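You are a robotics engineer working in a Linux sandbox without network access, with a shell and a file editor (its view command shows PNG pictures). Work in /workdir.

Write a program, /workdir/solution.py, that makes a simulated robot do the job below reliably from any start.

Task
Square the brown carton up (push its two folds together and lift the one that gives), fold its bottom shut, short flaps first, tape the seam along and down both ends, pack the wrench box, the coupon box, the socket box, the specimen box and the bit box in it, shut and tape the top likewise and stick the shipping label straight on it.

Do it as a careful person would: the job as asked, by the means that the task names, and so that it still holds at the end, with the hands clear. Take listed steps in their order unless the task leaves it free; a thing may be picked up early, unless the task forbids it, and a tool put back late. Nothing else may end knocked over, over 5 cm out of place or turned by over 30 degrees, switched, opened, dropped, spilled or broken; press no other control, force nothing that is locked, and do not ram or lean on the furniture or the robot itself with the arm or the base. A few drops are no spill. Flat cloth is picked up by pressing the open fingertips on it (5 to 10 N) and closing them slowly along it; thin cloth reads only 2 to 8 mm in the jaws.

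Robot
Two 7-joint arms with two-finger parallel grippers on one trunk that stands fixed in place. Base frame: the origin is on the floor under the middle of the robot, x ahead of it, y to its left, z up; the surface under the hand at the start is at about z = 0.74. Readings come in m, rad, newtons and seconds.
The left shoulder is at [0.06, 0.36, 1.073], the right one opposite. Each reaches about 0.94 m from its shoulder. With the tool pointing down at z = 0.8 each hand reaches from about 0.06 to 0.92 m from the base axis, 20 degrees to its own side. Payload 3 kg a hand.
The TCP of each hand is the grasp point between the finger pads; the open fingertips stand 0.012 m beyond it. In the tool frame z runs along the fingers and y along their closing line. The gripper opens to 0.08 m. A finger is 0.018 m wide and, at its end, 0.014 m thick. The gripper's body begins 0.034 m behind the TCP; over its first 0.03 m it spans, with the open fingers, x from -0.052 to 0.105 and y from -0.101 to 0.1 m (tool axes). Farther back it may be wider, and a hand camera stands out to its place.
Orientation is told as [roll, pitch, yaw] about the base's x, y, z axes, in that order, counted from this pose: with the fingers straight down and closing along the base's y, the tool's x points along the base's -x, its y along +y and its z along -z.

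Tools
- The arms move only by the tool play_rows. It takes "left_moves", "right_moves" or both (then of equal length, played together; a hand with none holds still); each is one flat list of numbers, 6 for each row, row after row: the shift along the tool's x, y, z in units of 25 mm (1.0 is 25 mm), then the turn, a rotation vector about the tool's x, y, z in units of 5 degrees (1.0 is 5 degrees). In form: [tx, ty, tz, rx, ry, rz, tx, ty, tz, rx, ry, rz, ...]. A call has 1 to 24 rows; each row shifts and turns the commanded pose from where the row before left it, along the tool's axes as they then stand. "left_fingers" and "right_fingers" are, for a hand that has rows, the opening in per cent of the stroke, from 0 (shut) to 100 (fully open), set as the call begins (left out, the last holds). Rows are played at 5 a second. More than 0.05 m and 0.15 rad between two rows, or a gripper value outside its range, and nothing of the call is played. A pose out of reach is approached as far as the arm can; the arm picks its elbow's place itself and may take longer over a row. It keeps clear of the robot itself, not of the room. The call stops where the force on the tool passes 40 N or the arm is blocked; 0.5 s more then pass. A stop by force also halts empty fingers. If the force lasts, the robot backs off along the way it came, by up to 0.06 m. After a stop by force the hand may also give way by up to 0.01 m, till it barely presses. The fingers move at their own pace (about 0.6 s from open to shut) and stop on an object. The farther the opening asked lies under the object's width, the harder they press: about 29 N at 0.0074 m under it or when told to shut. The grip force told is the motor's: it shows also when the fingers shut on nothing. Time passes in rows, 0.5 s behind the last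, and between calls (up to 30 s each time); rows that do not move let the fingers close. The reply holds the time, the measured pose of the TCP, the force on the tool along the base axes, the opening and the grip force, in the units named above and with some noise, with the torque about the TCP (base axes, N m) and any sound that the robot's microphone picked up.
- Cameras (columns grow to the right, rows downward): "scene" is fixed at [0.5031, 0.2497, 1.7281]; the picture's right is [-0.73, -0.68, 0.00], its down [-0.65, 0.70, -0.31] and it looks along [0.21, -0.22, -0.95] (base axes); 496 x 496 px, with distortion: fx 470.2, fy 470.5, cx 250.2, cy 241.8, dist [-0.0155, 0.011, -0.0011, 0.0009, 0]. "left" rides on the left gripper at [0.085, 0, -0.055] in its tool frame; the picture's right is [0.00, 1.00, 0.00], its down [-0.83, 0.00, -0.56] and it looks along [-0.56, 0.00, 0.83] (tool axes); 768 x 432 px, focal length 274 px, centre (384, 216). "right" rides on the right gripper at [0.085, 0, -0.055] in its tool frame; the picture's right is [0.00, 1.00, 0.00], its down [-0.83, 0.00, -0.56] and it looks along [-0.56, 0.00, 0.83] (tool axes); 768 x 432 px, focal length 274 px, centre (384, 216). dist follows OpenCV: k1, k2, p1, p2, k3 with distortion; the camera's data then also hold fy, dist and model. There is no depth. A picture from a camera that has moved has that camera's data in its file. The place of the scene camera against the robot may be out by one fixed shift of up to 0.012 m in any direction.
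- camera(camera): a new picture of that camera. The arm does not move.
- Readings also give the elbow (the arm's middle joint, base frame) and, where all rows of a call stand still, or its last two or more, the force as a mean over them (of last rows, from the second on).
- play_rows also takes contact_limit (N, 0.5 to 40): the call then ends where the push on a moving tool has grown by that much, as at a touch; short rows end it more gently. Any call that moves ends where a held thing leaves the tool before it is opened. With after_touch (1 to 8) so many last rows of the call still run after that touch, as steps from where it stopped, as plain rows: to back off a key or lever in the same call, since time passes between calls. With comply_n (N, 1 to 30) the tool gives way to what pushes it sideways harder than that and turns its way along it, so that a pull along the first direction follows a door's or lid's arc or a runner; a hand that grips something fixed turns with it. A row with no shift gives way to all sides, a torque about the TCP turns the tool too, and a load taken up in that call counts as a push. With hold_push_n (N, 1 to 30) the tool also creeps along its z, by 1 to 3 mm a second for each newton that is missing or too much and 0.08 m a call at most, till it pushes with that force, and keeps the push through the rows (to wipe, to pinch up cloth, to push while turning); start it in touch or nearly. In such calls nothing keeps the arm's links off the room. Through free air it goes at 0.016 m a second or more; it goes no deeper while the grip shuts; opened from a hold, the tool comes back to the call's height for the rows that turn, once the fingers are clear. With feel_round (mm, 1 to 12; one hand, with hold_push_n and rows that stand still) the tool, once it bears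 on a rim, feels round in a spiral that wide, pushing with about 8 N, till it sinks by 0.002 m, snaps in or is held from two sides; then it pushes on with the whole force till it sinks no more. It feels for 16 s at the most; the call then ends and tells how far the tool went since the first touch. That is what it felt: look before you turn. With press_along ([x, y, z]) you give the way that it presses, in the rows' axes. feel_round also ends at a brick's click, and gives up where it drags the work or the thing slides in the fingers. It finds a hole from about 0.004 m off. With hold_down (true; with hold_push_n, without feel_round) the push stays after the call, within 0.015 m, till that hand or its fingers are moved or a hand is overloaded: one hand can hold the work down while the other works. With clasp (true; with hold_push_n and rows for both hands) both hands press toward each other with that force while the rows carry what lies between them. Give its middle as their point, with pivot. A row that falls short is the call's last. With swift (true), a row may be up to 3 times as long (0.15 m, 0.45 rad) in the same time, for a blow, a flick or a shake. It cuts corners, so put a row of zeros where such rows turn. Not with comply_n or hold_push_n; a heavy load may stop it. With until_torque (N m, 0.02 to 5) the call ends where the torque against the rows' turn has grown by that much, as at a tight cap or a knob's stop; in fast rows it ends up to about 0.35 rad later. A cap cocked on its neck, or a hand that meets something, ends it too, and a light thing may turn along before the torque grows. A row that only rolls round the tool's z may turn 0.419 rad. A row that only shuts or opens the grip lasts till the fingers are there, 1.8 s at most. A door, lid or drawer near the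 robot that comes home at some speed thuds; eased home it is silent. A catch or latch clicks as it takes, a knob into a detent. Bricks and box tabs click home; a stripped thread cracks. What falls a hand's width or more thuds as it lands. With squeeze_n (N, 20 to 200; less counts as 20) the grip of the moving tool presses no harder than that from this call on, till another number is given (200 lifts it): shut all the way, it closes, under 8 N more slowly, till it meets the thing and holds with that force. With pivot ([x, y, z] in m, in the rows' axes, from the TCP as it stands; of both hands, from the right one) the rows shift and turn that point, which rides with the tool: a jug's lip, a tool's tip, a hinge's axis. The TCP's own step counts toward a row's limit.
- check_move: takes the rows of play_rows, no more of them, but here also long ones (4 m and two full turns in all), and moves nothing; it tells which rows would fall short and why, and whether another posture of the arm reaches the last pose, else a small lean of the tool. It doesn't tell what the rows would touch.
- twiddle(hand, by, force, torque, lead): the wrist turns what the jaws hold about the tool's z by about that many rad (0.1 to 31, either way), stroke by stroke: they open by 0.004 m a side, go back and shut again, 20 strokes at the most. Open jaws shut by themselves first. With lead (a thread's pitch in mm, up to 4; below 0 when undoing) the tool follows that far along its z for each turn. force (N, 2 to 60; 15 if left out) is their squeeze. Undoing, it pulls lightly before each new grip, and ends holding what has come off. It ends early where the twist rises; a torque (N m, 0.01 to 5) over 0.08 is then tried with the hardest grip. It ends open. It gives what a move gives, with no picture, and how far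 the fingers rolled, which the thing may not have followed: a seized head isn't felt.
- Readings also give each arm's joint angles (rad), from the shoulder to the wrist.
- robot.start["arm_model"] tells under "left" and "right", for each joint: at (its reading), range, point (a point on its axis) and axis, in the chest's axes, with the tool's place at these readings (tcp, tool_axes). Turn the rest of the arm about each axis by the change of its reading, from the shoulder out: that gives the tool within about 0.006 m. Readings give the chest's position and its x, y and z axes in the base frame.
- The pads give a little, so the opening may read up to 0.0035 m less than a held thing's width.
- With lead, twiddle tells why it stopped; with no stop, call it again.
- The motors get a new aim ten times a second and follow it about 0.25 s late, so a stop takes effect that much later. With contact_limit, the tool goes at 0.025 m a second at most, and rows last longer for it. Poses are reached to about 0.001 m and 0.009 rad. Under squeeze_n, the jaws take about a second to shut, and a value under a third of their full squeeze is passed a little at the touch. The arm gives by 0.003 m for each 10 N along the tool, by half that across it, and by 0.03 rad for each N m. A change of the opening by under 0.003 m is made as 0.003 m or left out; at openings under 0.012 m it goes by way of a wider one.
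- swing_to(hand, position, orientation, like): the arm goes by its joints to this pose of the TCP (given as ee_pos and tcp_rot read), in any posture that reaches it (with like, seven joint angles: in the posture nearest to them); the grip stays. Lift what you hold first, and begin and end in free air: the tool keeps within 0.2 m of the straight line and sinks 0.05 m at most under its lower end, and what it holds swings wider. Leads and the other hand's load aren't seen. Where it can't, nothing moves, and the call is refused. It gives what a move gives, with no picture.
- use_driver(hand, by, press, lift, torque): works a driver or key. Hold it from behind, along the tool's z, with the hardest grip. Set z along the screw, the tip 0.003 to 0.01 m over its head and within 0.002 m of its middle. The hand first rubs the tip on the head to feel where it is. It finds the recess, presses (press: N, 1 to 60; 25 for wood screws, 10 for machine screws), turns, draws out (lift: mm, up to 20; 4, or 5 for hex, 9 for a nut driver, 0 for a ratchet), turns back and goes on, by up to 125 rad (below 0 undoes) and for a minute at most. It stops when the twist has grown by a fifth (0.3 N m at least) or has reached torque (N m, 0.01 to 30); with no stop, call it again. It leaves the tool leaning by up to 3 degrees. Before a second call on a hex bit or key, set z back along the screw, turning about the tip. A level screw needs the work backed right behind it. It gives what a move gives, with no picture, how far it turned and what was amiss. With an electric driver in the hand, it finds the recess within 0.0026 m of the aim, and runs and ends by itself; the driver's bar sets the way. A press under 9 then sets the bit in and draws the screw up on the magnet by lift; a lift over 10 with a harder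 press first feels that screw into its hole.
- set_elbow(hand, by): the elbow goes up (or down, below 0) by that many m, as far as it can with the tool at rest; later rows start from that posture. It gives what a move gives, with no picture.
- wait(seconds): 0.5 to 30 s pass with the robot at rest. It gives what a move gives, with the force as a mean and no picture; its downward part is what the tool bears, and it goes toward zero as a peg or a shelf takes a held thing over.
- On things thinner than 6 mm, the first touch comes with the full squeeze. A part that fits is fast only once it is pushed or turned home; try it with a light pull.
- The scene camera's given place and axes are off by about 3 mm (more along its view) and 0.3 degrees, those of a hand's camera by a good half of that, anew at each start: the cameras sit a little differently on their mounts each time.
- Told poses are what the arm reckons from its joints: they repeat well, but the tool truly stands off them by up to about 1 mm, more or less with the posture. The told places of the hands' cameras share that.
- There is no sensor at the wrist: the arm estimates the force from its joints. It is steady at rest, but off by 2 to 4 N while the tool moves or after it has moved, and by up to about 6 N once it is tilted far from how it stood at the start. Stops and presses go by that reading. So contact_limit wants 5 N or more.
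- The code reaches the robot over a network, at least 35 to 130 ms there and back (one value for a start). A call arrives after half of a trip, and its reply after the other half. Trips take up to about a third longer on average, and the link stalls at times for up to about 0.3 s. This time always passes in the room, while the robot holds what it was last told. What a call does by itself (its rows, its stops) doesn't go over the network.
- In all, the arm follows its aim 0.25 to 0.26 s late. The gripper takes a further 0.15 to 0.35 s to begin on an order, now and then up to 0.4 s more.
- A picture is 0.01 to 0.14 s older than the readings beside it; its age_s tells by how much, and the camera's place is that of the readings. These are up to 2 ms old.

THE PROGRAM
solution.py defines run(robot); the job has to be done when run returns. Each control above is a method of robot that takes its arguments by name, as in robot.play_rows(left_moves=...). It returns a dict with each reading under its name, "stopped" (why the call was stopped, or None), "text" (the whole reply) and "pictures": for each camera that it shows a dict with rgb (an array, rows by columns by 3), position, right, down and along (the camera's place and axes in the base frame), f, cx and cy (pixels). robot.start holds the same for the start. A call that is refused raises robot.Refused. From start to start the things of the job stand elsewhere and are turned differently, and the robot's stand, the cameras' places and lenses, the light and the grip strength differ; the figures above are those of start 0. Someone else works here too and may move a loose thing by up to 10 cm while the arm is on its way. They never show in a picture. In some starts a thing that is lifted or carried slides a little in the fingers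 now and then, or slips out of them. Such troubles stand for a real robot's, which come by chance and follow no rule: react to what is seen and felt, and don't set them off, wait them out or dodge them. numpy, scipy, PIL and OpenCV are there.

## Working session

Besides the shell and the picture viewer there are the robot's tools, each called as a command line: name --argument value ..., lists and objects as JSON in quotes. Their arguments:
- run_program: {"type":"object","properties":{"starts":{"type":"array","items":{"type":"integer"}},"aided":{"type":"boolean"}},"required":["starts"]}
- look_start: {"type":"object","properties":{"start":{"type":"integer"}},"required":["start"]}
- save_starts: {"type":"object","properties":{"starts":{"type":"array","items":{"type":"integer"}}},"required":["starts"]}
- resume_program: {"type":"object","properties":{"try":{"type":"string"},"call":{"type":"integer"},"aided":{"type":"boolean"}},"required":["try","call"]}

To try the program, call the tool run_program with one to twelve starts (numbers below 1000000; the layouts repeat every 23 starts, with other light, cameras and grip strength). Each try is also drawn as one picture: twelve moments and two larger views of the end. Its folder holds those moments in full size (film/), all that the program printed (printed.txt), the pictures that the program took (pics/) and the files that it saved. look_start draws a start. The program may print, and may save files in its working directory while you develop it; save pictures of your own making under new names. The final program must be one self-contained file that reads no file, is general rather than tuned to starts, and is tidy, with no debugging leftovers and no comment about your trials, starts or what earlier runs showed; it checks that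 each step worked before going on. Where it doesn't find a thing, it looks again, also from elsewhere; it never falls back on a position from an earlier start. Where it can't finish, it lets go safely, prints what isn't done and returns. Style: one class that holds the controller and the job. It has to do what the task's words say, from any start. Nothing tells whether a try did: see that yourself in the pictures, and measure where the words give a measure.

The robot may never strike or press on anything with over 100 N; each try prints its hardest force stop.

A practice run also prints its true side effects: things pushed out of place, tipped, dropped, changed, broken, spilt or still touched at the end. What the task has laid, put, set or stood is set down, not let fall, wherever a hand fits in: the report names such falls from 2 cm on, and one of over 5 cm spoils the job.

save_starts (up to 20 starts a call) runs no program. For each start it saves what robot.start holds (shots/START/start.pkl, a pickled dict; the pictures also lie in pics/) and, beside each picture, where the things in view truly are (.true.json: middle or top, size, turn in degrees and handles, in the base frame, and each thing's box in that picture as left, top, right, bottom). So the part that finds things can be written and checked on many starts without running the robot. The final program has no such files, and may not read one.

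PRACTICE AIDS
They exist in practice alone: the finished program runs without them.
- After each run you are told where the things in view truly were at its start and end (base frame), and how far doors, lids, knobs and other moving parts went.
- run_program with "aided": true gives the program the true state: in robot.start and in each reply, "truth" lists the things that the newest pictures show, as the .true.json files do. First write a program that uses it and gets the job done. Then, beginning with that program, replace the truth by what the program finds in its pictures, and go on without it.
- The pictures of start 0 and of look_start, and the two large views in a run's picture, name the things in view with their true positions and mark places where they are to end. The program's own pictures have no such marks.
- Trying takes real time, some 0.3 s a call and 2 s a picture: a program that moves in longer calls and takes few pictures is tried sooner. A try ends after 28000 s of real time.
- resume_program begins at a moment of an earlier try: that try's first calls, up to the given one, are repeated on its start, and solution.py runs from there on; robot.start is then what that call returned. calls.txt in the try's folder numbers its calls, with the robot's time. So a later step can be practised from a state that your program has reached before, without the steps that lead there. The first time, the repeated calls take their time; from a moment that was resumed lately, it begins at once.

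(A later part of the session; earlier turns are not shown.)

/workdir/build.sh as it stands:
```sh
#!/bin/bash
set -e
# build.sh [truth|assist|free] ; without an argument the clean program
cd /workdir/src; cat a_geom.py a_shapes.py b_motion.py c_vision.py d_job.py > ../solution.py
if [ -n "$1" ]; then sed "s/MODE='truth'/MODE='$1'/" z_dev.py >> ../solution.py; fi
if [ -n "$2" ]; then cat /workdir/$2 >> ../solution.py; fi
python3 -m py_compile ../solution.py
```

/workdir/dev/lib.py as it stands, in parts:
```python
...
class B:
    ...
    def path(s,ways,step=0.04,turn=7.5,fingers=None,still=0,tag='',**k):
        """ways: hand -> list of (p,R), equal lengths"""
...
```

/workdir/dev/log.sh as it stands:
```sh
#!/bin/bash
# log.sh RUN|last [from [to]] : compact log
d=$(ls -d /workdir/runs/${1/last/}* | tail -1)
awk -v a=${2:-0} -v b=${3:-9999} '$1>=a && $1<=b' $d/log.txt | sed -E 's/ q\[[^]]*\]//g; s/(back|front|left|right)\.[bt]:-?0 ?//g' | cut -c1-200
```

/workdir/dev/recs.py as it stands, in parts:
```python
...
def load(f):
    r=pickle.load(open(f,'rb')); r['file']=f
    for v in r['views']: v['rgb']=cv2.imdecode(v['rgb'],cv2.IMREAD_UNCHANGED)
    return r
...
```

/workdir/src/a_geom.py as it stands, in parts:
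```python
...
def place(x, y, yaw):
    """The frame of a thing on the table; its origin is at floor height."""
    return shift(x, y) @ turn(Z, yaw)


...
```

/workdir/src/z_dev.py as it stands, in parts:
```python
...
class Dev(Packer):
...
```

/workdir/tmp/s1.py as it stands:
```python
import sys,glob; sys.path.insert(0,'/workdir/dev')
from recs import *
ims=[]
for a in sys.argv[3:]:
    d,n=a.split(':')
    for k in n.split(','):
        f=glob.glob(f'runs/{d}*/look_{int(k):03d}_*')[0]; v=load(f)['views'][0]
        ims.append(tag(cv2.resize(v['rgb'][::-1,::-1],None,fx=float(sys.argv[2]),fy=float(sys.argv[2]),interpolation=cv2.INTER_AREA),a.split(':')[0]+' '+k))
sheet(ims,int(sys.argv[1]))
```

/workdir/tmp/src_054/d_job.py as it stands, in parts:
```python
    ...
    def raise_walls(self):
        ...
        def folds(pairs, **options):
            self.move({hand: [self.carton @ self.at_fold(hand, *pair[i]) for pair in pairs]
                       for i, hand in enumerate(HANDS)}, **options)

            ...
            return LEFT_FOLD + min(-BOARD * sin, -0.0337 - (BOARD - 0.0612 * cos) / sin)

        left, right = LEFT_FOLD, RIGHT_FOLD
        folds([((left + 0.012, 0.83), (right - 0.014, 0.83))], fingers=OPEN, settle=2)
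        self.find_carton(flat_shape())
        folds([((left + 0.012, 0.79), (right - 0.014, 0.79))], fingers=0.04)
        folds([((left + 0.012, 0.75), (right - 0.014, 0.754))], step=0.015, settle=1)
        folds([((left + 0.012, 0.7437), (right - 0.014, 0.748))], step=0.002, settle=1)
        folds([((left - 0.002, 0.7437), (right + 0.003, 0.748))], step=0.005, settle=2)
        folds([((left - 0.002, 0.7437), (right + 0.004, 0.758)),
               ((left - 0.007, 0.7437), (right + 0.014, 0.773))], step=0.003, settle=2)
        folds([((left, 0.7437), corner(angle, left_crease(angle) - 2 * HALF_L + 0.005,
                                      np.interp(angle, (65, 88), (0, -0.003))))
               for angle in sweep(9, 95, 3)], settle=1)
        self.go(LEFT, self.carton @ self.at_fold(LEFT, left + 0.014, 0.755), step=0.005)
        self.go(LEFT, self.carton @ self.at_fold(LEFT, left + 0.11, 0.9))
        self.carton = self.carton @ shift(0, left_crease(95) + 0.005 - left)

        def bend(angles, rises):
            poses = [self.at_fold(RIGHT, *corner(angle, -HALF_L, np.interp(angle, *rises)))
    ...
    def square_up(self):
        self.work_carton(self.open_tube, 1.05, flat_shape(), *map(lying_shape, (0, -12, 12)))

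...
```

```bash
cd /workdir && cat dev/sq.py | head -70; python3 tmp/s1.py 2 0.95 056_start33:13,14
```

```text
TAB=0.74
def tip(x,y,z,side,t):
    t=np.radians(t); Q=frame(V(0,-side*np.sin(t),-np.cos(t)),side*Y)
    return V(x,y,z)-Q@V(-0.009,0,0.012),Q
def sc(a): return np.sin(np.radians(a)),np.cos(np.radians(a))
def square(b,x,A):
    C=A-0.36; tl,tr=7,10
    b.go2(tip(x,A+0.01,0.83,1,tl),tip(x,C-0.012,0.83,-1,tr),fingers={L:0.05,R:0.05})
    b.go2(tip(x,A+0.01,0.743,1,tl),tip(x,C-0.012,0.748,-1,tr),step=0.02,still=2)
    b.go2(tip(x,A-0.003,0.743,1,tl),tip(x,C+0.003,0.748,-1,tr),step=0.005,still=2)
    b.go2(tip(x,A-0.003,0.760,1,tl),tip(x,C+0.003,0.748,-1,tr),step=0.005,still=2)
    b.go2(tip(x,A-0.008,0.765,1,tl),tip(x,C+0.008,0.748,-1,tr),step=0.002,still=2)
    b.tell(R)
    def state(phi,press):
        s,c=sc(phi); yc=C+0.004+0.13*np.clip((phi-15)/75,0,1)
        pr=tip(x,yc,0.743,-1,tr)
        pts=[pr[0]+pr[1]@V(*p) for p in ((-0.05,0,-0.045),(-0.05,0,-0.08))]
        Cy=max([yc+0.003*s]+[p[1]+(0.0035-(p[2]-0.7435)*c)/s for p in pts])
        a=V(0,Cy+0.15+0.21*c,0.7435+0.21*s); d=unit(V(0,Cy,0.7435)-a); a=a+d*press
        return tip(x,a[1],a[2],1,tl+13*np.clip((phi-20)/70,0,1)),pr,Cy
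    for a0,a1,p0,p1 in ((8,20,0.014,0.009),(20,50,0.009,0.005),(50,70,0.005,0.004),(70,92,0.004,0.003)):
        n=int((a1-a0)/2.5)+1; S=[state(a,p) for a,p in zip(np.linspace(a0,a1,n)[1:],np.linspace(p0,p1,n)[1:])]
        b.path({L:[s[0] for s in S],R:[s[1] for s in S]},still=2); b.tell(R)
    Cy=S[-1][2]
    b.path({R:[(b.cmd[R][0]+V(0,-0.03,0.02),b.cmd[R][1]),(b.cmd[R][0]+V(0,-0.22,0.12),b.cmd[R][1])]})
    def top(phi,dz):
        s,c=sc(phi); return tip(x,Cy+0.15+0.21*c-0.002,0.7435+0.21*s+dz,1,20)
    for a0,a1,z0,z1 in ((92,115,-0.002,0.001),(115,130,0.001,0.004),(130,134,0.004,0.004),(134,137,0.004,0.004),(137,110,0.005,0.006),(110,88,0.006,0.014)):
        n=int(abs(a1-a0)/2)+2
        b.path({L:[top(a,z) for a,z in zip(np.linspace(a0,a1,n)[1:],np.linspace(z0,z1,n)[1:])]},still=2); b.tell(R)
    b.by(L,V(0,0.02,0.04)); b.tell()
```

```bash
cd /workdir && dev/log.sh 056_start33 12 21 | cut -c1-150; python3 - <<'E'
f='/workdir/src/d_job.py'; s=open(f).read()
a=s.index("        folds([((left - 0.002, 0.7437), (right + 0.003"); b=s.index("        folds([((left, 0.7437), corner")
s=s[:a]+'''        folds([((left - 0.005, 0.7437), (right + 0.006, 0.748))], step=0.005, settle=2)
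        folds([((left - 0.006, 0.7437), (right + 0.008, 0.758)),
               ((left - 0.007, 0.7437), (right + 0.013, 0.773))], step=0.003, settle=2)
'''+s[b:]
open(f,'w').write(s)
E
cat > tmp/x2.py <<'E'

def run(robot):
    s=Dev(robot); s.carton=place(0.684,-0.033,0); s.squaring_place=lambda:None
    s.square_up()
    print(open('log.txt').read().count('NOT'))
E
./build.sh dev tmp/x2.py
```

```text
12 raise_walls:733 27s l e[0.3 -0.4 0.1] F[-0 -1 -2] g80.0/0 r e[0.2 0.6 0.7] F[0 -1 1] g80.0/0
13 raise_walls:734 look left
14 raise_walls:734 look right
14 raise_walls:734 carton ok [19] [0.685 -0.020] 0.0 moved [5 -0] err [2.0 3.0] 0.0d back.w:178 left.w:2 right.w:2
15 raise_walls:735 31s l e[-0.1 0.2 0.4] F[-0 -1 -1] g40.0/0 r e[0.0 -0.1 -0.3] F[1 -2 1] g40.0/0
16 raise_walls:736 32s l e[-0.1 0.1 -0.2] F[1 -1 -2] g40.0/0 r e[-0.3 -0.4 -0.7] F[1 -2 1] g40.0/0
17 raise_walls:737 34s l e[0.1 0.1 -0.0] F[-0 1 -2] g40.0/0 r e[-0.1 -0.5 -0.2] F[2 -3 1] g40.0/0
18 raise_walls:738 35s l e[0.1 2.2 -0.8] F[-1 2 -1] g40.0/0 r e[0.1 -1.8 -0.0] F[3 -5 0] g40.0/0
19 raise_walls:739 38s l e[-0.4 0.1 -0.4] F[-0 -0 -2] g40.0/0 r e[-0.4 -0.4 -0.1] F[2 -2 -0] g40.0/0
20 raise_walls:741 44s l e[0.1 0.2 -0.3] F[-0 -0 -2] g40.0/0 r e[0.0 0.2 0.1] F[0 -2 -0] g40.0/0
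21 raise_walls:741 46s l e[0.2 0.3 -0.4] F[-0 0 -2] g40.0/0 r e[-0.4 -0.1 -0.2] F[3 -1 2] g40.0/0
```

resume_program --try "056_start33" --call 11 --aided true

```text
start 33: the program ran to its end; ended at 70 s after 20 calls; force stops 0; side effects: none; picture: runs/057_start33/film.png
truly, at the start (base frame, m): brown carton middle [0.72, -0.01, 0.742], turned -90.0 degrees; wrench box middle [0.755, 0.295, 0.751], turned 1.0 degrees; brown carton inside top [0.678, -0.01, 0.818], turned -90.0 degrees; coupon box middle [0.71, 0.195, 0.752], turned -92.0 degrees; socket box middle [0.625, 0.195, 0.756], turned -87.0 degrees; specimen box middle [0.79, 0.195, 0.755], turned -86.0 degrees; bit box middle [0.87, 0.195, 0.754], turned -93.0 degrees; shipping label middle [0.893, -0.345, 0.815], turned -90.0 degrees; brown carton back bottom flap middle [0.634, -0.16, 0.751], turned to 0.0 degrees (shut 90.0, open 0.0); brown carton back wall middle [0.72, -0.16, 0.751], turned to 178.0 degrees (shut 90.0, open 0.0); brown carton front bottom flap middle [0.634, -0.01, 0.742], turned to 0.0 degrees (shut 90.0, open 0.0); brown carton left bottom flap middle [0.638, 0.02, 0.748], turned to 0.0 degrees (shut 90.0, open 0.0); brown carton left wall middle [0.72, 0.02, 0.748], turned to 2.0 degrees (shut 90.0, open 0.0); brown carton back top flap middle [0.806, -0.16, 0.751], turned to 0.0 degrees (shut 90.0, open 0.0); brown carton front top flap middle [0.806, -0.01, 0.742], turned to 0.0 degrees (shut 90.0, open 0.0); brown carton left top flap middle [0.802, 0.02, 0.748], turned to 0.0 degrees (shut 90.0, open 0.0)
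truly, at the end (base frame, m): wrench box middle [0.755, 0.295, 0.751], turned 1.0 degrees; coupon box middle [0.71, 0.195, 0.752], turned -92.0 degrees; socket box middle [0.625, 0.195, 0.756], turned -87.0 degrees; specimen box middle [0.79, 0.195, 0.755], turned -86.0 degrees; bit box middle [0.87, 0.195, 0.754], turned -93.0 degrees; shipping label middle [0.893, -0.345, 0.815], turned -90.0 degrees; brown carton back wall middle [0.684, -0.052, 0.895], turned to 88.6 degrees (shut 90.0, open 0.0); brown carton back top flap middle [0.77, -0.052, 0.895], turned to 0.0 degrees (shut 90.0, open 0.0); brown carton back bottom flap middle [0.597, -0.052, 0.895], turned to 0.0 degrees (shut 90.0, open 0.0); brown carton left wall middle [0.683, 0.053, 0.819], turned to 91.4 degrees (shut 90.0, open 0.0); brown carton right wall middle [0.684, -0.161, 0.819], turned to 91.4 degrees (shut 90.0, open 0.0); brown carton left top flap middle [0.766, 0.053, 0.819], turned to 0.0 degrees (shut 90.0, open 0.0); brown carton left bottom flap middle [0.601, 0.053, 0.819], turned to 0.0 degrees (shut 90.0, open 0.0); brown carton right bottom flap middle [0.602, -0.161, 0.819], turned to 0.0 degrees (shut 90.0, open 0.0); brown carton right top flap middle [0.767, -0.16, 0.819], turned to 0.0 degrees (shut 90.0, open 0.0); brown carton front top flap middle [0.77, -0.055, 0.742], turned to 0.1 degrees (shut 90.0, open 0.0)
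truly, parts that move: brown carton back bottom flap turns from 90 (shut) to 0 (open) degrees: 0 at the start, 0 to 0 on the way, 0 at the end; brown carton back wall turns from 90 (shut) to 0 (open) degrees: 178 at the start, 45 to 178 on the way, 88.6 at the end; brown carton front bottom flap turns from 90 (shut) to 0 (open) degrees: 0 at the start, 0 to 0.1 on the way, 0.1 at the end; brown carton left bottom flap turns from 90 (shut) to 0 (open) degrees: 0 at the start, 0 to 0 on the way, 0 at the end; brown carton left wall turns from 90 (shut) to 0 (open) degrees: 2 at the start, 2 to 96 on the way, 91.4 at the end; brown carton back top flap turns from 90 (shut) to 0 (open) degrees: 0 at the start, 0 to 0 on the way, 0 at the end; brown carton front top flap turns from 90 (shut) to 0 (open) degrees: 0 at the start, 0 to 0.1 on the way, 0.1 at the end; brown carton left top flap turns from 90 (shut) to 0 (open) degrees: 0 at the start, 0 to 0 on the way, 0 at the end
0
```

```bash
cd /workdir && dev/log.sh 057_start33 6 12 | cut -c1-150; dev/log.sh 056_start46 146 160 | grep -v -E "(coupon|socket|specimen|bit) " | cut -c1-150;  dev/log.sh 056_start46 268 306 | cut -c1-150; ls runs/056_start46 | grep -E "look_(2[6-9]|30)" | tr '\n' ' '; python3 tmp/s1.py 3 0.65 056_start46:270,274,277,289,293,296
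```

```text
6 raise_walls:737 34s l e[0.0 -0.2 -0.5] F[0 -0 -2] g40.0/0 r e[0.1 -0.0 0.3] F[1 -2 2] g40.0/0
7 raise_walls:738 35s l e[0.7 5.1 -0.0] F[-1 9 1] g40.0/1 r e[0.8 -5.0 -0.1] F[2 -13 -0] g40.0/0
8 raise_walls:739 38s l e[1.4 7.7 -0.0] F[-1 15 1] g40.0/0 r e[1.1 -8.3 1.0] F[2 -18 1] g40.0/0
9 raise_walls:741 44s l e[2.6 4.7 5.1] F[-2 13 7] g40.0/0 r e[0.5 -5.1 0.7] F[1 -12 -0] g40.0/0
10 raise_walls:741 45s l e[1.4 2.9 2.6] F[-0 8 3] g40.0/0 r e[1.2 -2.1 4.9] F[3 -6 8] g40.0/0
11 raise_walls:744 47s l e[-0.3 -0.7 0.7] F[1 -1 -0] g40.0/0
12 raise_walls:745 48s l e[-0.1 -1.0 0.9] F[-1 -0 -2] g40.0/0
146 pack:1181 342s r e[-0.7 1.3 -0.2] F[0 1 0] g79.9/0
147 pack:1182 344s l e[-0.7 -0.8 0.0] F[-1 -0 -1] g79.9/0
148 hover:1093 347s l e[-0.4 0.0 -0.7] F[1 1 0] g79.9/0
149 hover:1095 look left
149 hover:1095 wrench ok [34 75] [34 75] [0.758 0.343] -5.9 moved [0 1] err [-0.5 0.5] 0.1d 
150 grip_box:1098 350s l e[0.6 0.2 -0.2] F[0 1 0] g54.0/0
151 grip_box:1100 352s l e[1.0 0.3 12.3] F[-0 0 2] g54.0/0 stopped in row 4 (left hand): the force on the tool changed by as much as was asked; the co
152 withdraw:480 354s l e[-1.4 -0.2 0.1] F[-0 1 -0] g68.8/0
153 withdraw:481 355s l e[-0.3 -0.6 0.0] F[0 1 0] g68.8/0
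154 withdraw:482 356s l e[-0.8 0.3 0.1] F[0 -2 -1] g68.8/0
155 leave_carton:1151 357s l e[-0.5 0.3 -0.2] F[0 -2 -1] g68.8/0
156 leave_carton:1152 358s l e[-0.5 0.3 -0.2] F[0 -2 -1] g68.8/0
157 leave_carton:1153 361s l e[-1.1 0.7 0.0] F[-1 1 -0] g68.8/0
158 pack:1190 365s l e[-1.4 1.3 -0.5] F[-0 -1 0] g79.9/0
159 tapped:1440 look left
159 tapped:1440 wrench ok [13 31] [29 64] [29 64] [0.818 0.350] -5.6 moved [60 7] err [-1.0 1.0] 0.4d 
160 hover:1093 370s l e[1.1 -1.9 -0.6] F[1 2 1] g79.9/0
268 fetch_gun:898 600s r e[0.3 0.7 0.0] F[-0 1 0] g79.9/0
269 fetch_gun:899 601s r e[0.1 -0.0 0.3] F[-1 -0 1] g79.9/0
270 fetch_gun:900 look right
270 fetch_gun:900 gun ok [26 82] [0.901 -0.374] 20.1 moved [14 31] 
271 fetch_gun:902 605s r e[0.5 -0.9 -0.3] F[-0 -0 2] g59.8/0
272 fetch_gun:903 608s r e[0.6 -0.3 -0.4] F[-1 -0 1] g59.8/0
273 fetch_gun:904 610s r e[0.3 -0.2 -0.4] F[-1 0 2] g22.0/25
274 fetch_gun:908 look right
275 fetch_gun:909 617s r e[0.1 0.5 -0.1] F[-2 -1 -6] g22.0/24
276 fetch_gun:909 620s r e[-0.5 0.7 -1.1] F[-1 -1 -6] g22.0/24
277 fetch_gun:913 look right
278 put_gun_back:925 624s r e[0.1 0.8 -0.4] F[2 -1 -4] g22.0/24
279 put_gun_back:928 627s r e[0.3 0.2 0.0] F[0 1 -4] g22.0/24
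280 put_gun_back:930 629s r e[-0.0 -2.1 -1.3] F[-2 -1 -3] g22.7/23
281 put_gun_back:931 631s r e[1.3 -0.6 1.6] F[0 0 1] g22.0/24
282 put_gun_back:932 634s r e[0.6 -0.4 2.1] F[-1 0 0] g59.8/0
283 put_gun_back:933 636s r e[0.4 -0.1 0.6] F[0 -0 -2] g59.8/0
284 tape_seam:1016 639s r e[0.6 0.0 -0.3] F[-1 -0 -1] g79.9/0
285 tape_seam:1018 look left
286 tape_seam:1018 look right
286 tape_seam:1018 carton ok [18] [0.669 -0.062] 1.1 moved [0 0] err [0.5 1.7] 0.6d back.b:90 back.t:88 back.w:92 front.b:90 front.t:89 left.b:90 left
287 fetch_gun:898 643s r e[-0.3 0.2 0.4] F[-0 2 -0] g79.9/0
288 fetch_gun:899 645s r e[0.3 -0.8 0.1] F[0 1 2] g79.9/0
289 fetch_gun:900 look right
289 fetch_gun:900 gun ok [28 81] [0.899 -0.376] 19.7 moved [-2 -2] err [-1.2 -0.8] -0.3d 
290 fetch_gun:902 648s r e[0.1 0.1 0.1] F[-1 1 0] g59.8/0
291 fetch_gun:903 651s r e[0.1 0.5 -0.2] F[-1 -0 1] g59.8/0
292 fetch_gun:904 653s r e[0.6 0.2 0.1] F[-1 0 0] g22.0/24
293 fetch_gun:908 look right
294 fetch_gun:909 659s r e[-0.8 0.4 -0.0] F[-1 -1 -5] g22.0/24
295 fetch_gun:909 662s r e[-0.5 1.1 -0.6] F[-1 -2 -4] g22.0/24
296 fetch_gun:913 look right
297 put_gun_back:925 666s r e[-0.6 1.2 -0.7] F[-1 -0 -3] g22.0/24
298 put_gun_back:928 670s r e[0.4 0.1 0.1] F[-0 1 -4] g22.0/24
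299 put_gun_back:930 672s r e[2.5 -0.5 11.7] F[-8 1 21] g22.3/24
300 put_gun_back:931 674s r e[3.2 -1.0 23.6] F[-4 0 4] g22.3/24 stopped in row 5 (right hand): the force on the tool passed its limit at 46 N (the rea
301 withdraw:480 676s l e[0.2 -4.3 12.5] F[-1 0 6] g74.9/0
302 withdraw:481 677s l e[-0.3 -2.2 5.5] F[-1 -0 1] g75.2/0
303 withdraw:482 678s l e[-0.4 -0.7 4.9] F[-0 1 -0] g75.2/0
304 withdraw:480 680s r e[-0.4 0.1 -1.1] F[-2 -1 1] g37.4/0
305 withdraw:481 682s r e[0.7 0.1 -1.0] F[-0 1 -1] g37.1/0
306 withdraw:482 683s r e[3.1 -0.6 -1.4] F[-0 0 -0] g37.1/0
look_266_tape_seam.pkl look_267_tape_seam.pkl look_270_fetch_gun.pkl look_274_fetch_gun.pkl look_277_fetch_gun.pkl look_285_tape_seam.pkl look_286_tape_seam.pkl look_289_fetch_gun.pkl look_293_fetch_gun.pkl look_296_fetch_gun.pkl 
```

View /workdir/tmp/m.png

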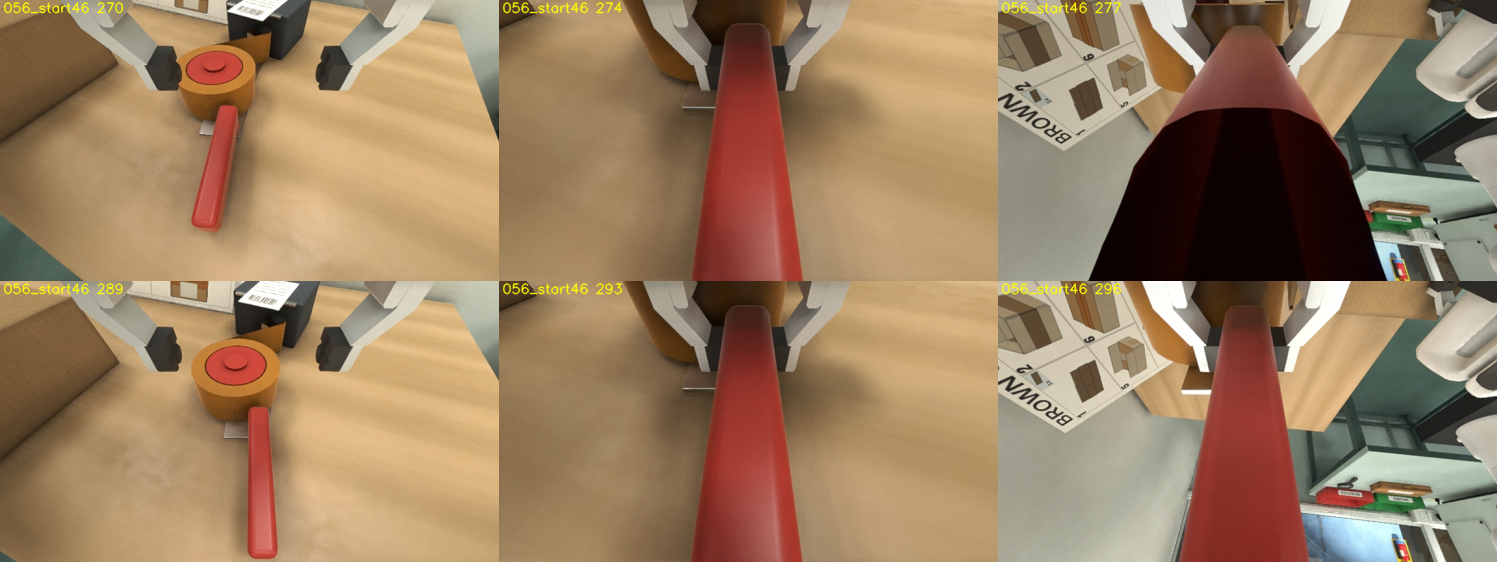

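```bash
cd /workdir && python3 - <<'E'
import sys; sys.path.insert(0,'dev')
import pickle,glob
r=pickle.load(open(glob.glob('runs/056_start47/look_*take_label*')[0],'rb'))
for k,t in r['T'].items():
    if 'carton' not in k: print(k,{a:b for a,b in t.items() if a not in('name','box')})
E
for s in 47 27 52; do echo == $s; grep -E "take_label|lay_label|stick_label|survey.* label" runs/056_start$s/log.txt | grep -v "look " | sed -E 's/ q\[[^]]*\]//g' | cut -c1-130 | head -24; ls runs/056_start$s | grep -E "label" | tr '\n' ' '; done
```

```text
wrench box {'centre': [0.7, -0.096, 0.758], 'size': [0.15, 0.036, 0.022], 'yaw': 3.0, 'tilt': 0, 'foot_top_z': [0.747, 0.769]}
coupon box {'centre': [0.628, -0.043, 0.759], 'size': [0.09, 0.04, 0.024], 'yaw': -177.0, 'tilt': 0, 'foot_top_z': [0.747, 0.771]}
socket box {'centre': [0.725, -0.045, 0.763], 'size': [0.08, 0.052, 0.032], 'yaw': 3.0, 'tilt': 0, 'foot_top_z': [0.747, 0.779]}
specimen box {'centre': [0.662, -0.094, 0.784], 'size': [0.072, 0.04, 0.03], 'yaw': -178.0, 'tilt': 0, 'foot_top_z': [0.769, 0.799]}
bit box {'centre': [0.716, -0.051, 0.793], 'size': [0.06, 0.045, 0.028], 'yaw': -78.0, 'tilt': 0, 'foot_top_z': [0.779, 0.807]}
shipping label {'centre': [0.931, -0.285, 0.815], 'size': [0.064, 0.1, 0.0], 'yaw': -98.0, 'tilt': 0, 'foot_top_z': [0.815, 0.816]}
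label feeder {'centre': [0.931, -0.285, 0.777], 'size': [0.12, 0.118, 0.075], 'yaw': -98.0, 'tilt': 0, 'foot_top_z': [0.74, 0.815]}
red tape gun {'centre': [0.782, -0.493, 0.769], 'size': [0.307, 0.125, 0.058], 'yaw': 2.0, 'tilt': 0, 'foot_top_z': [0.74, 0.798], 'handles': [[0.689, -0.513, 0.769]]}
== 47
3 survey:638 label ok [35 70 43] [0.895 -0.283] -7.2 err [-2.5 -2.5] 0.8d 
288 stick_label:1290 650s l e[-0.6 -0.2 0.0] F[1 0 2] g79.6/0
289 take_label:1256 652s r e[-0.9 0.7 0.9] F[-1 -0 0] g79.9/0
290 take_label:1257 label ok [35 76 48] [0.901 -0.280] -7.7 moved [6 3] err [3.0 1.0] 0.3d 
291 take_label:1258 654s r e[0.6 -0.4 -1.0] F[-1 -0 0] g66.0/0
292 take_label:1259 656s r e[1.0 -0.4 0.1] F[-0 0 2] g66.0/0
293 take_label:1260 658s r e[0.8 -0.7 -0.2] F[0 0 0] g0.0/24
294 take_label:1261 660s r e[0.3 -0.2 0.1] F[0 0 0] g0.0/24
295 take_label:1262 661s r e[1.2 -0.2 0.3] F[-0 1 2] g0.0/24
296 take_label:1263 label ok [35 85 29] [0.934 -0.284] -8.2 moved [33 -4] err [3.0 0.5] -0.2d 
300 take_label:1256 668s r e[0.9 -0.5 -0.4] F[0 1 0] g79.9/0
301 take_label:1257 label ok [36 67 32] [0.934 -0.284] -7.7 moved [0 0] err [3.0 0.5] 0.3d 
302 take_label:1258 670s r e[-0.0 -0.0 -0.2] F[-1 0 1] g66.0/0
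303 take_label:1259 672s r e[-5.4 1.0 8.9] F[-3 1 4] g66.0/0 stopped in row 5 (right hand): the force on the tool passed its limit
307 take_label:1256 677s r e[-0.0 0.3 -0.8] F[-1 0 1] g79.9/0
308 take_label:1257 label ok [31 62 53] [0.926 -0.283] -7.7 moved [-8 1] err [-5.0 1.5] 0.3d 
309 take_label:1258 680s r e[0.1 -0.3 0.4] F[0 0 2] g66.0/0
310 take_label:1259 681s r e[0.1 -0.8 0.9] F[-0 -0 -0] g66.0/0
311 take_label:1260 687s r e[-0.9 -0.4 -2.2] F[-5 2 -2] g9.9/31
312 take_label:1261 689s r e[-0.0 0.5 1.6] F[-1 0 2] g0.0/24
313 take_label:1262 691s r e[-0.5 0.1 0.9] F[0 2 0] g0.0/25
314 take_label:1263 label ok [36 76 32] [0.955 -0.287] -7.7 moved [28 -4] err [2.5 0.5] 0.3d 
look_290_take_label.pkl look_296_take_label.pkl look_301_take_label.pkl look_308_take_label.pkl look_314_take_label.pkl == 27
3 survey:638 label ok [33 72 45] [0.959 -0.339] 3.4 err [1.0 -2.5] -0.6d 
289 stick_label:1290 655s l e[-1.4 -0.7 0.5] F[-2 0 1] g79.5/0
290 take_label:1256 657s r e[0.5 0.4 0.5] F[2 1 1] g79.9/0
291 take_label:1257 label ok [33 80 46] [0.959 -0.336] 3.9 moved [-0 3] err [0.5 0.0] -0.1d 
292 take_label:1258 659s r e[-0.1 0.3 -0.1] F[2 0 0] g65.9/0
293 take_label:1259 661s r e[-0.5 0.4 -0.2] F[1 2 2] g65.9/0
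294 take_label:1260 662s r e[-2.0 0.5 -1.3] F[1 0 2] g17.0/2 stopped in row 1 (right hand): the force on the tool passed its limit
298 take_label:1256 667s r e[0.3 -1.3 0.3] F[2 0 1] g79.5/0
299 take_label:1257 label ok [34 80 52] [0.973 -0.334] 3.4 moved [14 2] err [0.5 0.0] -0.6d 
300 take_label:1258 670s r e[0.3 0.5 0.6] F[1 3 1] g65.5/0
301 take_label:1259 671s r e[-0.4 -0.1 -0.0] F[2 1 1] g65.5/0
302 take_label:1260 674s r e[1.7 0.7 6.6] F[1 2 6] g0.7/31
303 take_label:1261 676s r e[-0.4 0.1 0.7] F[1 2 1] g0.0/31
304 take_label:1262 677s r e[-0.3 -0.1 0.1] F[0 1 0] g0.0/31
305 take_label:1263 label NOT FOUND [18 59 5] 
306 lay_label:1273 681s r e[-0.1 0.1 0.6] F[3 1 1] g0.0/31
307 lay_label:1274 682s r e[0.2 -0.4 -0.6] F[0 2 1] g0.0/31
308 lay_label:1275 686s r e[-1.1 0.4 7.2] F[-3 -2 17] g0.4/31
309 lay_label:1277 688s r e[-0.7 0.8 0.5] F[-2 2 4] g14.4/0
310 lay_label:1278 691s r e[-0.6 0.7 0.3] F[3 1 -0] g14.4/0
311 lay_label:1279 692s r e[-1.0 0.1 -0.1] F[2 0 0] g14.4/0
313 stick_label:1301 696s r e[-0.4 1.0 -0.1] F[0 1 0] g20.4/0
314 stick_label:1302 699s r e[-0.1 0.7 3.4] F[-1 2 8] g20.4/0
315 stick_label:1303 699s r e[-0.1 0.0 -0.3] F[1 1 -2] g20.4/0
look_291_take_label.pkl look_299_take_label.pkl look_305_take_label.pkl look_312_stick_label.pkl look_324_stick_label.pkl look_325_stick_label.pkl look_326_stick_label.pkl look_327_stick_label.pkl == 52
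3 survey:638 label ok [35 88 48] [0.935 -0.332] -4.8 err [-4.0 1.0] -0.8d 
332 stick_label:1290 747s l e[-0.3 0.4 -1.3] F[-0 -1 -1] g79.5/0
333 take_label:1256 749s r e[-1.0 0.4 0.8] F[0 2 -1] g80.0/0
334 take_label:1257 label ok [38 81 43] [0.941 -0.332] -3.9 moved [5 1] err [1.5 1.5] 0.1d 
335 take_label:1258 752s r e[0.3 -1.6 -0.5] F[0 2 -0] g65.8/0
336 take_label:1259 753s r e[-0.6 -0.9 -0.6] F[0 1 0] g65.8/0
337 take_label:1260 755s r e[-0.2 -1.0 0.2] F[1 2 2] g0.3/34
338 take_label:1261 757s r e[-0.1 -1.3 0.2] F[0 2 -1] g0.3/34
339 take_label:1262 759s r e[0.1 -0.4 0.5] F[0 2 1] g0.3/34
340 take_label:1263 label NOT FOUND [10 18 56] 
341 lay_label:1273 762s r e[1.9 0.5 -1.5] F[1 -1 1] g0.3/34
342 lay_label:1274 764s r e[1.5 0.8 -0.6] F[1 1 2] g0.3/34
343 lay_label:1275 768s r e[1.7 0.1 -1.4] F[0 1 2] g0.3/34
344 lay_label:1277 770s r e[1.1 0.4 -1.5] F[0 2 0] g14.5/0
345 lay_label:1278 773s r e[0.8 1.1 -2.4] F[2 1 0] g14.5/0
346 lay_label:1279 774s r e[1.4 0.9 -2.3] F[1 1 -0] g14.5/0
348 stick_label:1298 776s r e[1.2 0.9 -2.1] F[1 2 -1] g14.5/0
350 stick_label:1298 778s r e[1.4 2.0 -2.7] F[2 1 0] g14.5/0
352 stick_label:1298 781s r e[0.9 0.9 -2.1] F[-0 1 1] g14.5/0
look_334_take_label.pkl look_340_take_label.pkl look_347_stick_label.pkl look_349_stick_label.pkl look_351_stick_label.pkl look_353_stick_label.pkl 
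```

```bash
cd /workdir; ls; wc -l src/*; cat build.sh; ls tries 2>/dev/null | tail -20
```

```text
__pycache__
build.sh
dev
pics
runs
shots
solution.py
src
start0
tmp
  148 src/a_geom.py
  230 src/a_shapes.py
  159 src/b_motion.py
  114 src/c_vision.py
  682 src/d_job.py
  113 src/z_dev.py
 1446 total
#!/bin/bash
set -e
# build.sh [truth|assist|free] ; without an argument the clean program
cd /workdir/src; cat a_geom.py a_shapes.py b_motion.py c_vision.py d_job.py > ../solution.py
if [ -n "$1" ]; then sed "s/MODE='truth'/MODE='$1'/" z_dev.py >> ../solution.py; fi
if [ -n "$2" ]; then cat /workdir/$2 >> ../solution.py; fi
python3 -m py_compile ../solution.py
```

```bash
cd /workdir; cat src/a_geom.py src/b_motion.py
```

```text
"""Squares up a flat carton, packs it, tapes it and labels it with two arms.

Poses are 4 x 4 matrices in the base frame; lengths are in metres, angles in
degrees. Two-handed moves are planned for the left hand in the carton's frame
and mirrored for the right.
"""
import itertools

import cv2
import numpy as np
from scipy.spatial.transform import Rotation

LEFT, RIGHT = "left", "right"
HANDS = (LEFT, RIGHT)
X, Y, Z = np.eye(3)
MIRROR = np.diag([1.0, -1.0, 1.0, 1.0])


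def shift(x=0.0, y=0.0, z=0.0):
    pose = np.eye(4)
    pose[:3, 3] = x, y, z
    return pose


def turn(axis, angle):
    pose = np.eye(4)
    pose[:3, :3] = Rotation.from_rotvec(axis * np.radians(angle)).as_matrix()
    return pose


def aim(z, x):
    """The orientation with these z and x axes."""
    pose = np.eye(4)
    pose[:3, :3] = np.column_stack([x, np.cross(z, x), z])
    return pose


def place(x, y, yaw):
    """The frame of a thing on the table; its origin is at floor height."""
    return shift(x, y) @ turn(Z, yaw)


def mirror(pose):
    return MIRROR @ pose @ MIRROR


def apply(pose, points):
    return np.asarray(points) @ pose[:3, :3].T + pose[:3, 3]


def yaw_of(pose):
    return np.degrees(np.arctan2(pose[1, 0], pose[0, 0]))


def sin_cos(angle):
    return np.sin(np.radians(angle)), np.cos(np.radians(angle))


def difference(a, b):
    """The shift (base axes) and the rotation vector (a's axes) from a to b."""
    return b[:3, 3] - a[:3, 3], Rotation.from_matrix(a[:3, :3].T @ b[:3, :3]).as_rotvec()


def apart(a, b):
    """The distance and the angle between two poses."""
    step, twist = difference(a, b)
    return np.linalg.norm(step), np.degrees(np.linalg.norm(twist))


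def near(a, b, distance, angle):
    return bool(np.all(np.less_equal(apart(a, b), (distance, angle))))


def between(a, b, part):
    step, twist = difference(a, b)
    pose = shift(*step * part) @ a
    pose[:3, :3] = a[:3, :3] @ Rotation.from_rotvec(twist * part).as_matrix()
    return pose


def sweep(start, end, step=6.0):
    """Evenly spaced angles after start, up to end."""
    return np.linspace(start, end, int(abs(end - start) / step) + 2)[1:]


def patch(frame, xs, ys, z):
    """Points that cover a level rectangle."""
    grid = [np.linspace(low, high, int((high - low) / 0.006) + 2) for low, high in (xs, ys)]
    return apply(frame, [(x, y, z) for x, y in itertools.product(*grid)])


def room(frame, blocks, points):
    """The least distance from the points to blocks given by their corners in a frame."""
    local = apply(np.linalg.inv(frame), points)
    least = np.inf
    for low, high in blocks:
        out = np.maximum(np.subtract(low, local), np.subtract(local, high))
        signed = np.linalg.norm(np.maximum(out, 0), axis=1) + np.minimum(out.max(axis=1), 0)
        least = min(least, signed.min(initial=np.inf))
    return least


# The hand, named after the side that its camera is on when it points down.
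CAMERA_BEHIND = aim(-Z, -X)
CAMERA_OUTSIDE = aim(-Z, Y)
OVERLOOK = shift(0.58, 0.24, 1.03) @ turn(Y, -10) @ CAMERA_BEHIND
BESIDE = shift(0.68, 0.21) @ CAMERA_OUTSIDE
TIP, FINGER_HALF, FINGER_THICK, OPEN = 0.012, 0.009, 0.014, 0.08
TIP_EDGES = [(-FINGER_HALF, 0, TIP), (FINGER_HALF, 0, TIP)]
SHOULDER = {LEFT: np.array([0.06, 0.36, 1.073]), RIGHT: np.array([0.06, -0.36, 1.073])}

# The carton: half sizes between the creases and over the board, and the heights
# of its upper face when it stands on its open top flaps and on its shut bottom.
TABLE = 0.74
BOARD, SLOT = 0.0035, 0.003
HALF_L, HALF_W, FLAP = 0.105, 0.075, 0.075
OUTER_L, OUTER_W, HALF_TUBE = HALF_L + BOARD, HALF_W + BOARD, 0.123
LEFT_FOLD, RIGHT_FOLD = HALF_L, -HALF_L - 2 * HALF_W
BOTTOM_FACE, TOP_FACE = 0.9155, 0.8425
WORKPLACE = place(0.672, -0.065, 0)

# The tape gun's frame is at its roller, with x pointing away from the handle.
GUN_HEIGHT, ROLLER, ROLL, HUB, ROLL_TOP = 0.769, 0.012, 0.053, 0.036, 0.7935
ROLL_AT, HANDLE_Y, HANDLE_ENDS = (-0.103, 0.059), 0.0316, (-0.293, -0.163)
GUN_GRIP = shift(-0.172, HANDLE_Y, GUN_HEIGHT) @ CAMERA_BEHIND
GUN_LEVEL = shift(0.62, -0.44, 0.95) @ CAMERA_BEHIND
HANDLE_WIDTH, HALF_TAPE = 0.019, 0.024
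GUN_END, ON_TOP = OUTER_L + ROLLER, ROLLER - 0.003

# The label's frame is at its middle, with x pointing into the feeder.
LABEL_HEIGHT, LABEL_HALF, LABEL_HINGE, LABEL_PITCH = 0.815, (0.05, 0.032), -0.0167, 54
LABEL_PINCH = turn(Y, LABEL_PITCH) @ aim(X, -Y) @ shift(z=-TIP)

# Colours against the table's wood, as logarithms: brightness, red over green, blue over
# green, then how far the first and the other two may stray.
RED, GREEN = (-0.55, 0.62, 0.17, 1.0, 0.35), (-0.15, -0.53, -0.05, 0.9, 0.25)
BLUE, YELLOW = (-0.35, -0.48, 0.65, 0.9, 0.28), (0.1, -0.02, -0.52, 0.6, 0.25)
WHITE, DARK = (0.4, -0.15, 0.25, 0.4, 0.15), (-0.9, -0.2, 0.35, 0.7, 0.25)

# Each box: its size, its colour and where it is let go in the carton (along, to which
# side, on what height).
BOXES = {
    "wrench": ((0.15, 0.036, 0.022), GREEN, (0.02, -1, 0.747)),
    "coupon": ((0.09, 0.04, 0.024), BLUE, (-0.047, 1, 0.747)),
    "socket": ((0.08, 0.052, 0.032), RED, (0.048, 1, 0.747)),
    "specimen": ((0.072, 0.04, 0.03), YELLOW, (-0.014, -1, 0.769)),
    "bit": ((0.06, 0.045, 0.028), WHITE, (0.035, 1, 0.779)),
}


class Packer:
    """Controls the robot and does the job."""

    def __init__(self, robot):
        self.robot = robot
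        self.reading = robot.start
        self.told = {hand: self.pose(hand) for hand in HANDS}
        self.carton = None
        self.gun = None
        self.has_gun = False
        self.gun_longer = 0.0
        self.label = None
        self.boxes = {}

    # Moving

    def pose(self, hand):
        pose = shift(*self.reading[hand + "_ee_pos"])
        pose[:3, :3] = Rotation.from_euler("xyz", self.reading[hand + "_tcp_rot"]).as_matrix()
        return pose @ CAMERA_BEHIND

    def gap(self, hand):
        return self.reading[hand + "_finger_gap"]

    def holds(self, hand, width):
        return abs(self.gap(hand) + 0.0015 - width) < 0.005

    def move(self, ways, step=0.04, swing=7.5, fingers=None, settle=0, **options):
        """Lead each hand through its poses, by at most step and swing a row."""
        tracks = {hand: [self.told[hand]] for hand in ways}
        for goals in zip(*ways.values()):
            legs = [(track, track[-1], goal) for track, goal in zip(tracks.values(), goals)]
            spans = np.array([apart(start, goal) for _, start, goal in legs]) / (step, swing)
            count = max(1, int(np.ceil(spans.max() - 1e-6)))
            for track, start, goal in legs:
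                track += [between(start, goal, (i + 1) / count) for i in range(count)]
        for track in tracks.values():
            track += [track[-1]] * settle
        rows = len(next(iter(tracks.values()))) - 1
        for first in range(0, rows, 24):
            self.play({hand: track[first:first + 25] for hand, track in tracks.items()},
                      fingers, options)

    def play(self, tracks, fingers, options, tries=3):
        call = dict(options)
        for hand, track in tracks.items():
            rows = []
            for start, goal in zip(track, track[1:]):
                step, twist = difference(start, goal)
                rows += [*(step @ start[:3, :3] / 0.025), *(np.degrees(twist) / 5)]
            call[hand + "_moves"] = [float(value) for value in rows]
            if fingers is not None:
                call[hand + "_fingers"] = float(np.clip(100 * fingers / OPEN, 0, 100))
        try:
            self.reading = self.robot.play_rows(**call)
        except self.robot.Refused:
            self.wait(0.5)
            self.told.update({hand: self.pose(hand) for hand in tracks})
            if tries == 1:
                raise
            left_off = np.argmin(sum(
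                np.array([apart(self.told[hand], pose) for pose in track[1:]]) @ (1, 0.005)
                for hand, track in tracks.items()))
            self.play({hand: [self.told[hand], *track[1 + left_off:]] for hand, track in tracks.items()},
                      fingers, options, tries - 1)
            return
        stopped = self.reading["stopped"]
        for hand, track in tracks.items():
            cut_short = stopped or f"{hand} hand out of reach" in self.reading["text"]
            self.told[hand] = self.pose(hand) if cut_short else track[-1]
        if stopped:
            raise RuntimeError(f"the move was stopped: {stopped}")
        for hand, track in tracks.items():
            if not near(self.told[hand], track[-1], 0.004, 3):
                raise RuntimeError(f"the {hand} hand fell short of its pose")

    def go(self, hand, *poses, **options):
        self.move({hand: poses}, **options)

    def go_by(self, hand, x, y, z, **options):
        self.go(hand, shift(x, y, z) @ self.told[hand], **options)

    def go_both(self, frame, poses, **options):
        self.move({LEFT: [frame @ pose for pose in poses],
                   RIGHT: [frame @ mirror(pose) for pose in poses]}, **options)

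    def spread(self, out, up):
        self.move({LEFT: [shift(0, out, up) @ self.told[LEFT]],
                   RIGHT: [shift(0, -out, up) @ self.told[RIGHT]]})

    def set_fingers(self, hand, gap):
        self.go_by(hand, 0, 0, 0, fingers=gap, settle=3)

    def wait(self, seconds):
        self.reading = self.robot.wait(seconds=seconds)

    def withdraw(self, hand):
        """Open the fingers a little, draw the hand back along them and raise it."""
        if self.told[hand][2, 3] < 0.98:
            self.set_fingers(hand, self.gap(hand) + 0.015)
            self.go(hand, self.told[hand] @ shift(z=-0.05), step=0.015)
            self.go_by(hand, 0, 0, max(1.0 - self.told[hand][2, 3], 0))

    def attempt(self, action, *arguments):
        """Tell whether the action went through without trouble."""
        try:
            action(*arguments)
        except (RuntimeError, self.robot.Refused) as trouble:
            print(f"Trouble in {action.__name__}: {trouble}")
            return False
        return True

    @staticmethod
    def within_reach(hand, pose):
        wrist = apply(pose, (0, 0, -0.2104)) - SHOULDER[hand]
        along = wrist @ pose[:3, 2]
        return np.hypot(np.sqrt(wrist @ wrist - along ** 2) - 0.088, along) < 0.703

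    def reachable(self, hand, pose):
        """The pose, drawn toward the shoulder as far as the arm needs."""
        inward = SHOULDER[hand] - pose[:3, 3]
        for _ in range(30):
            if not self.within_reach(hand, pose):
                pose = shift(*0.01 * inward[:2]) @ pose
        return pose

    @staticmethod
    def hand_room(pose, gap, points):
        """How near the hand comes to the points."""
        blocks = [((-0.026, -0.101, -0.11), (0.026, 0.101, -0.034)),
                  ((-0.052, -0.03, -0.082), (0.11, 0.03, -0.045)),
                  ((-0.045, -0.045, -0.3), (0.045, 0.045, -0.11))]
        for side in (-1, 1):
            for thick, low, high in ((FINGER_THICK, -0.008, TIP), (0.025, -0.034, -0.008)):
                inner, outer = sorted((side * gap / 2, side * (gap / 2 + thick)))
                blocks.append(((-FINGER_HALF, inner, low), (FINGER_HALF, outer, high)))
        return room(pose, blocks, points)

    @staticmethod
    def leaning(tilt):
        """The left hand pointing down and inward, its camera outside."""
        return turn(X, -tilt) @ CAMERA_OUTSIDE

    @staticmethod
    def on_flap(hinge, out, angle, radius, hand, tips, press=0.0, inside=False):
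        """The pose in which the tips bear on a flap that is folded inward by the angle."""
        sin, cos = sin_cos(angle)
        normal, along = out * cos + Z * sin, Z * cos - out * sin
        if inside:
            normal = -normal
        tips = apply(hand, tips)
        clear = (0 if inside else BOARD) - press - (tips @ normal).min()
        return shift(*hinge + normal * clear + along * (radius - (tips @ along).mean())) @ hand

    def on_long_flap(self, face, angle, radius, tilt, press=0.0, inside=False):
        hinge = np.array([0, HALF_W, face - BOARD])
        return self.on_flap(hinge, Y, angle, radius, self.leaning(tilt), TIP_EDGES, press, inside)
```

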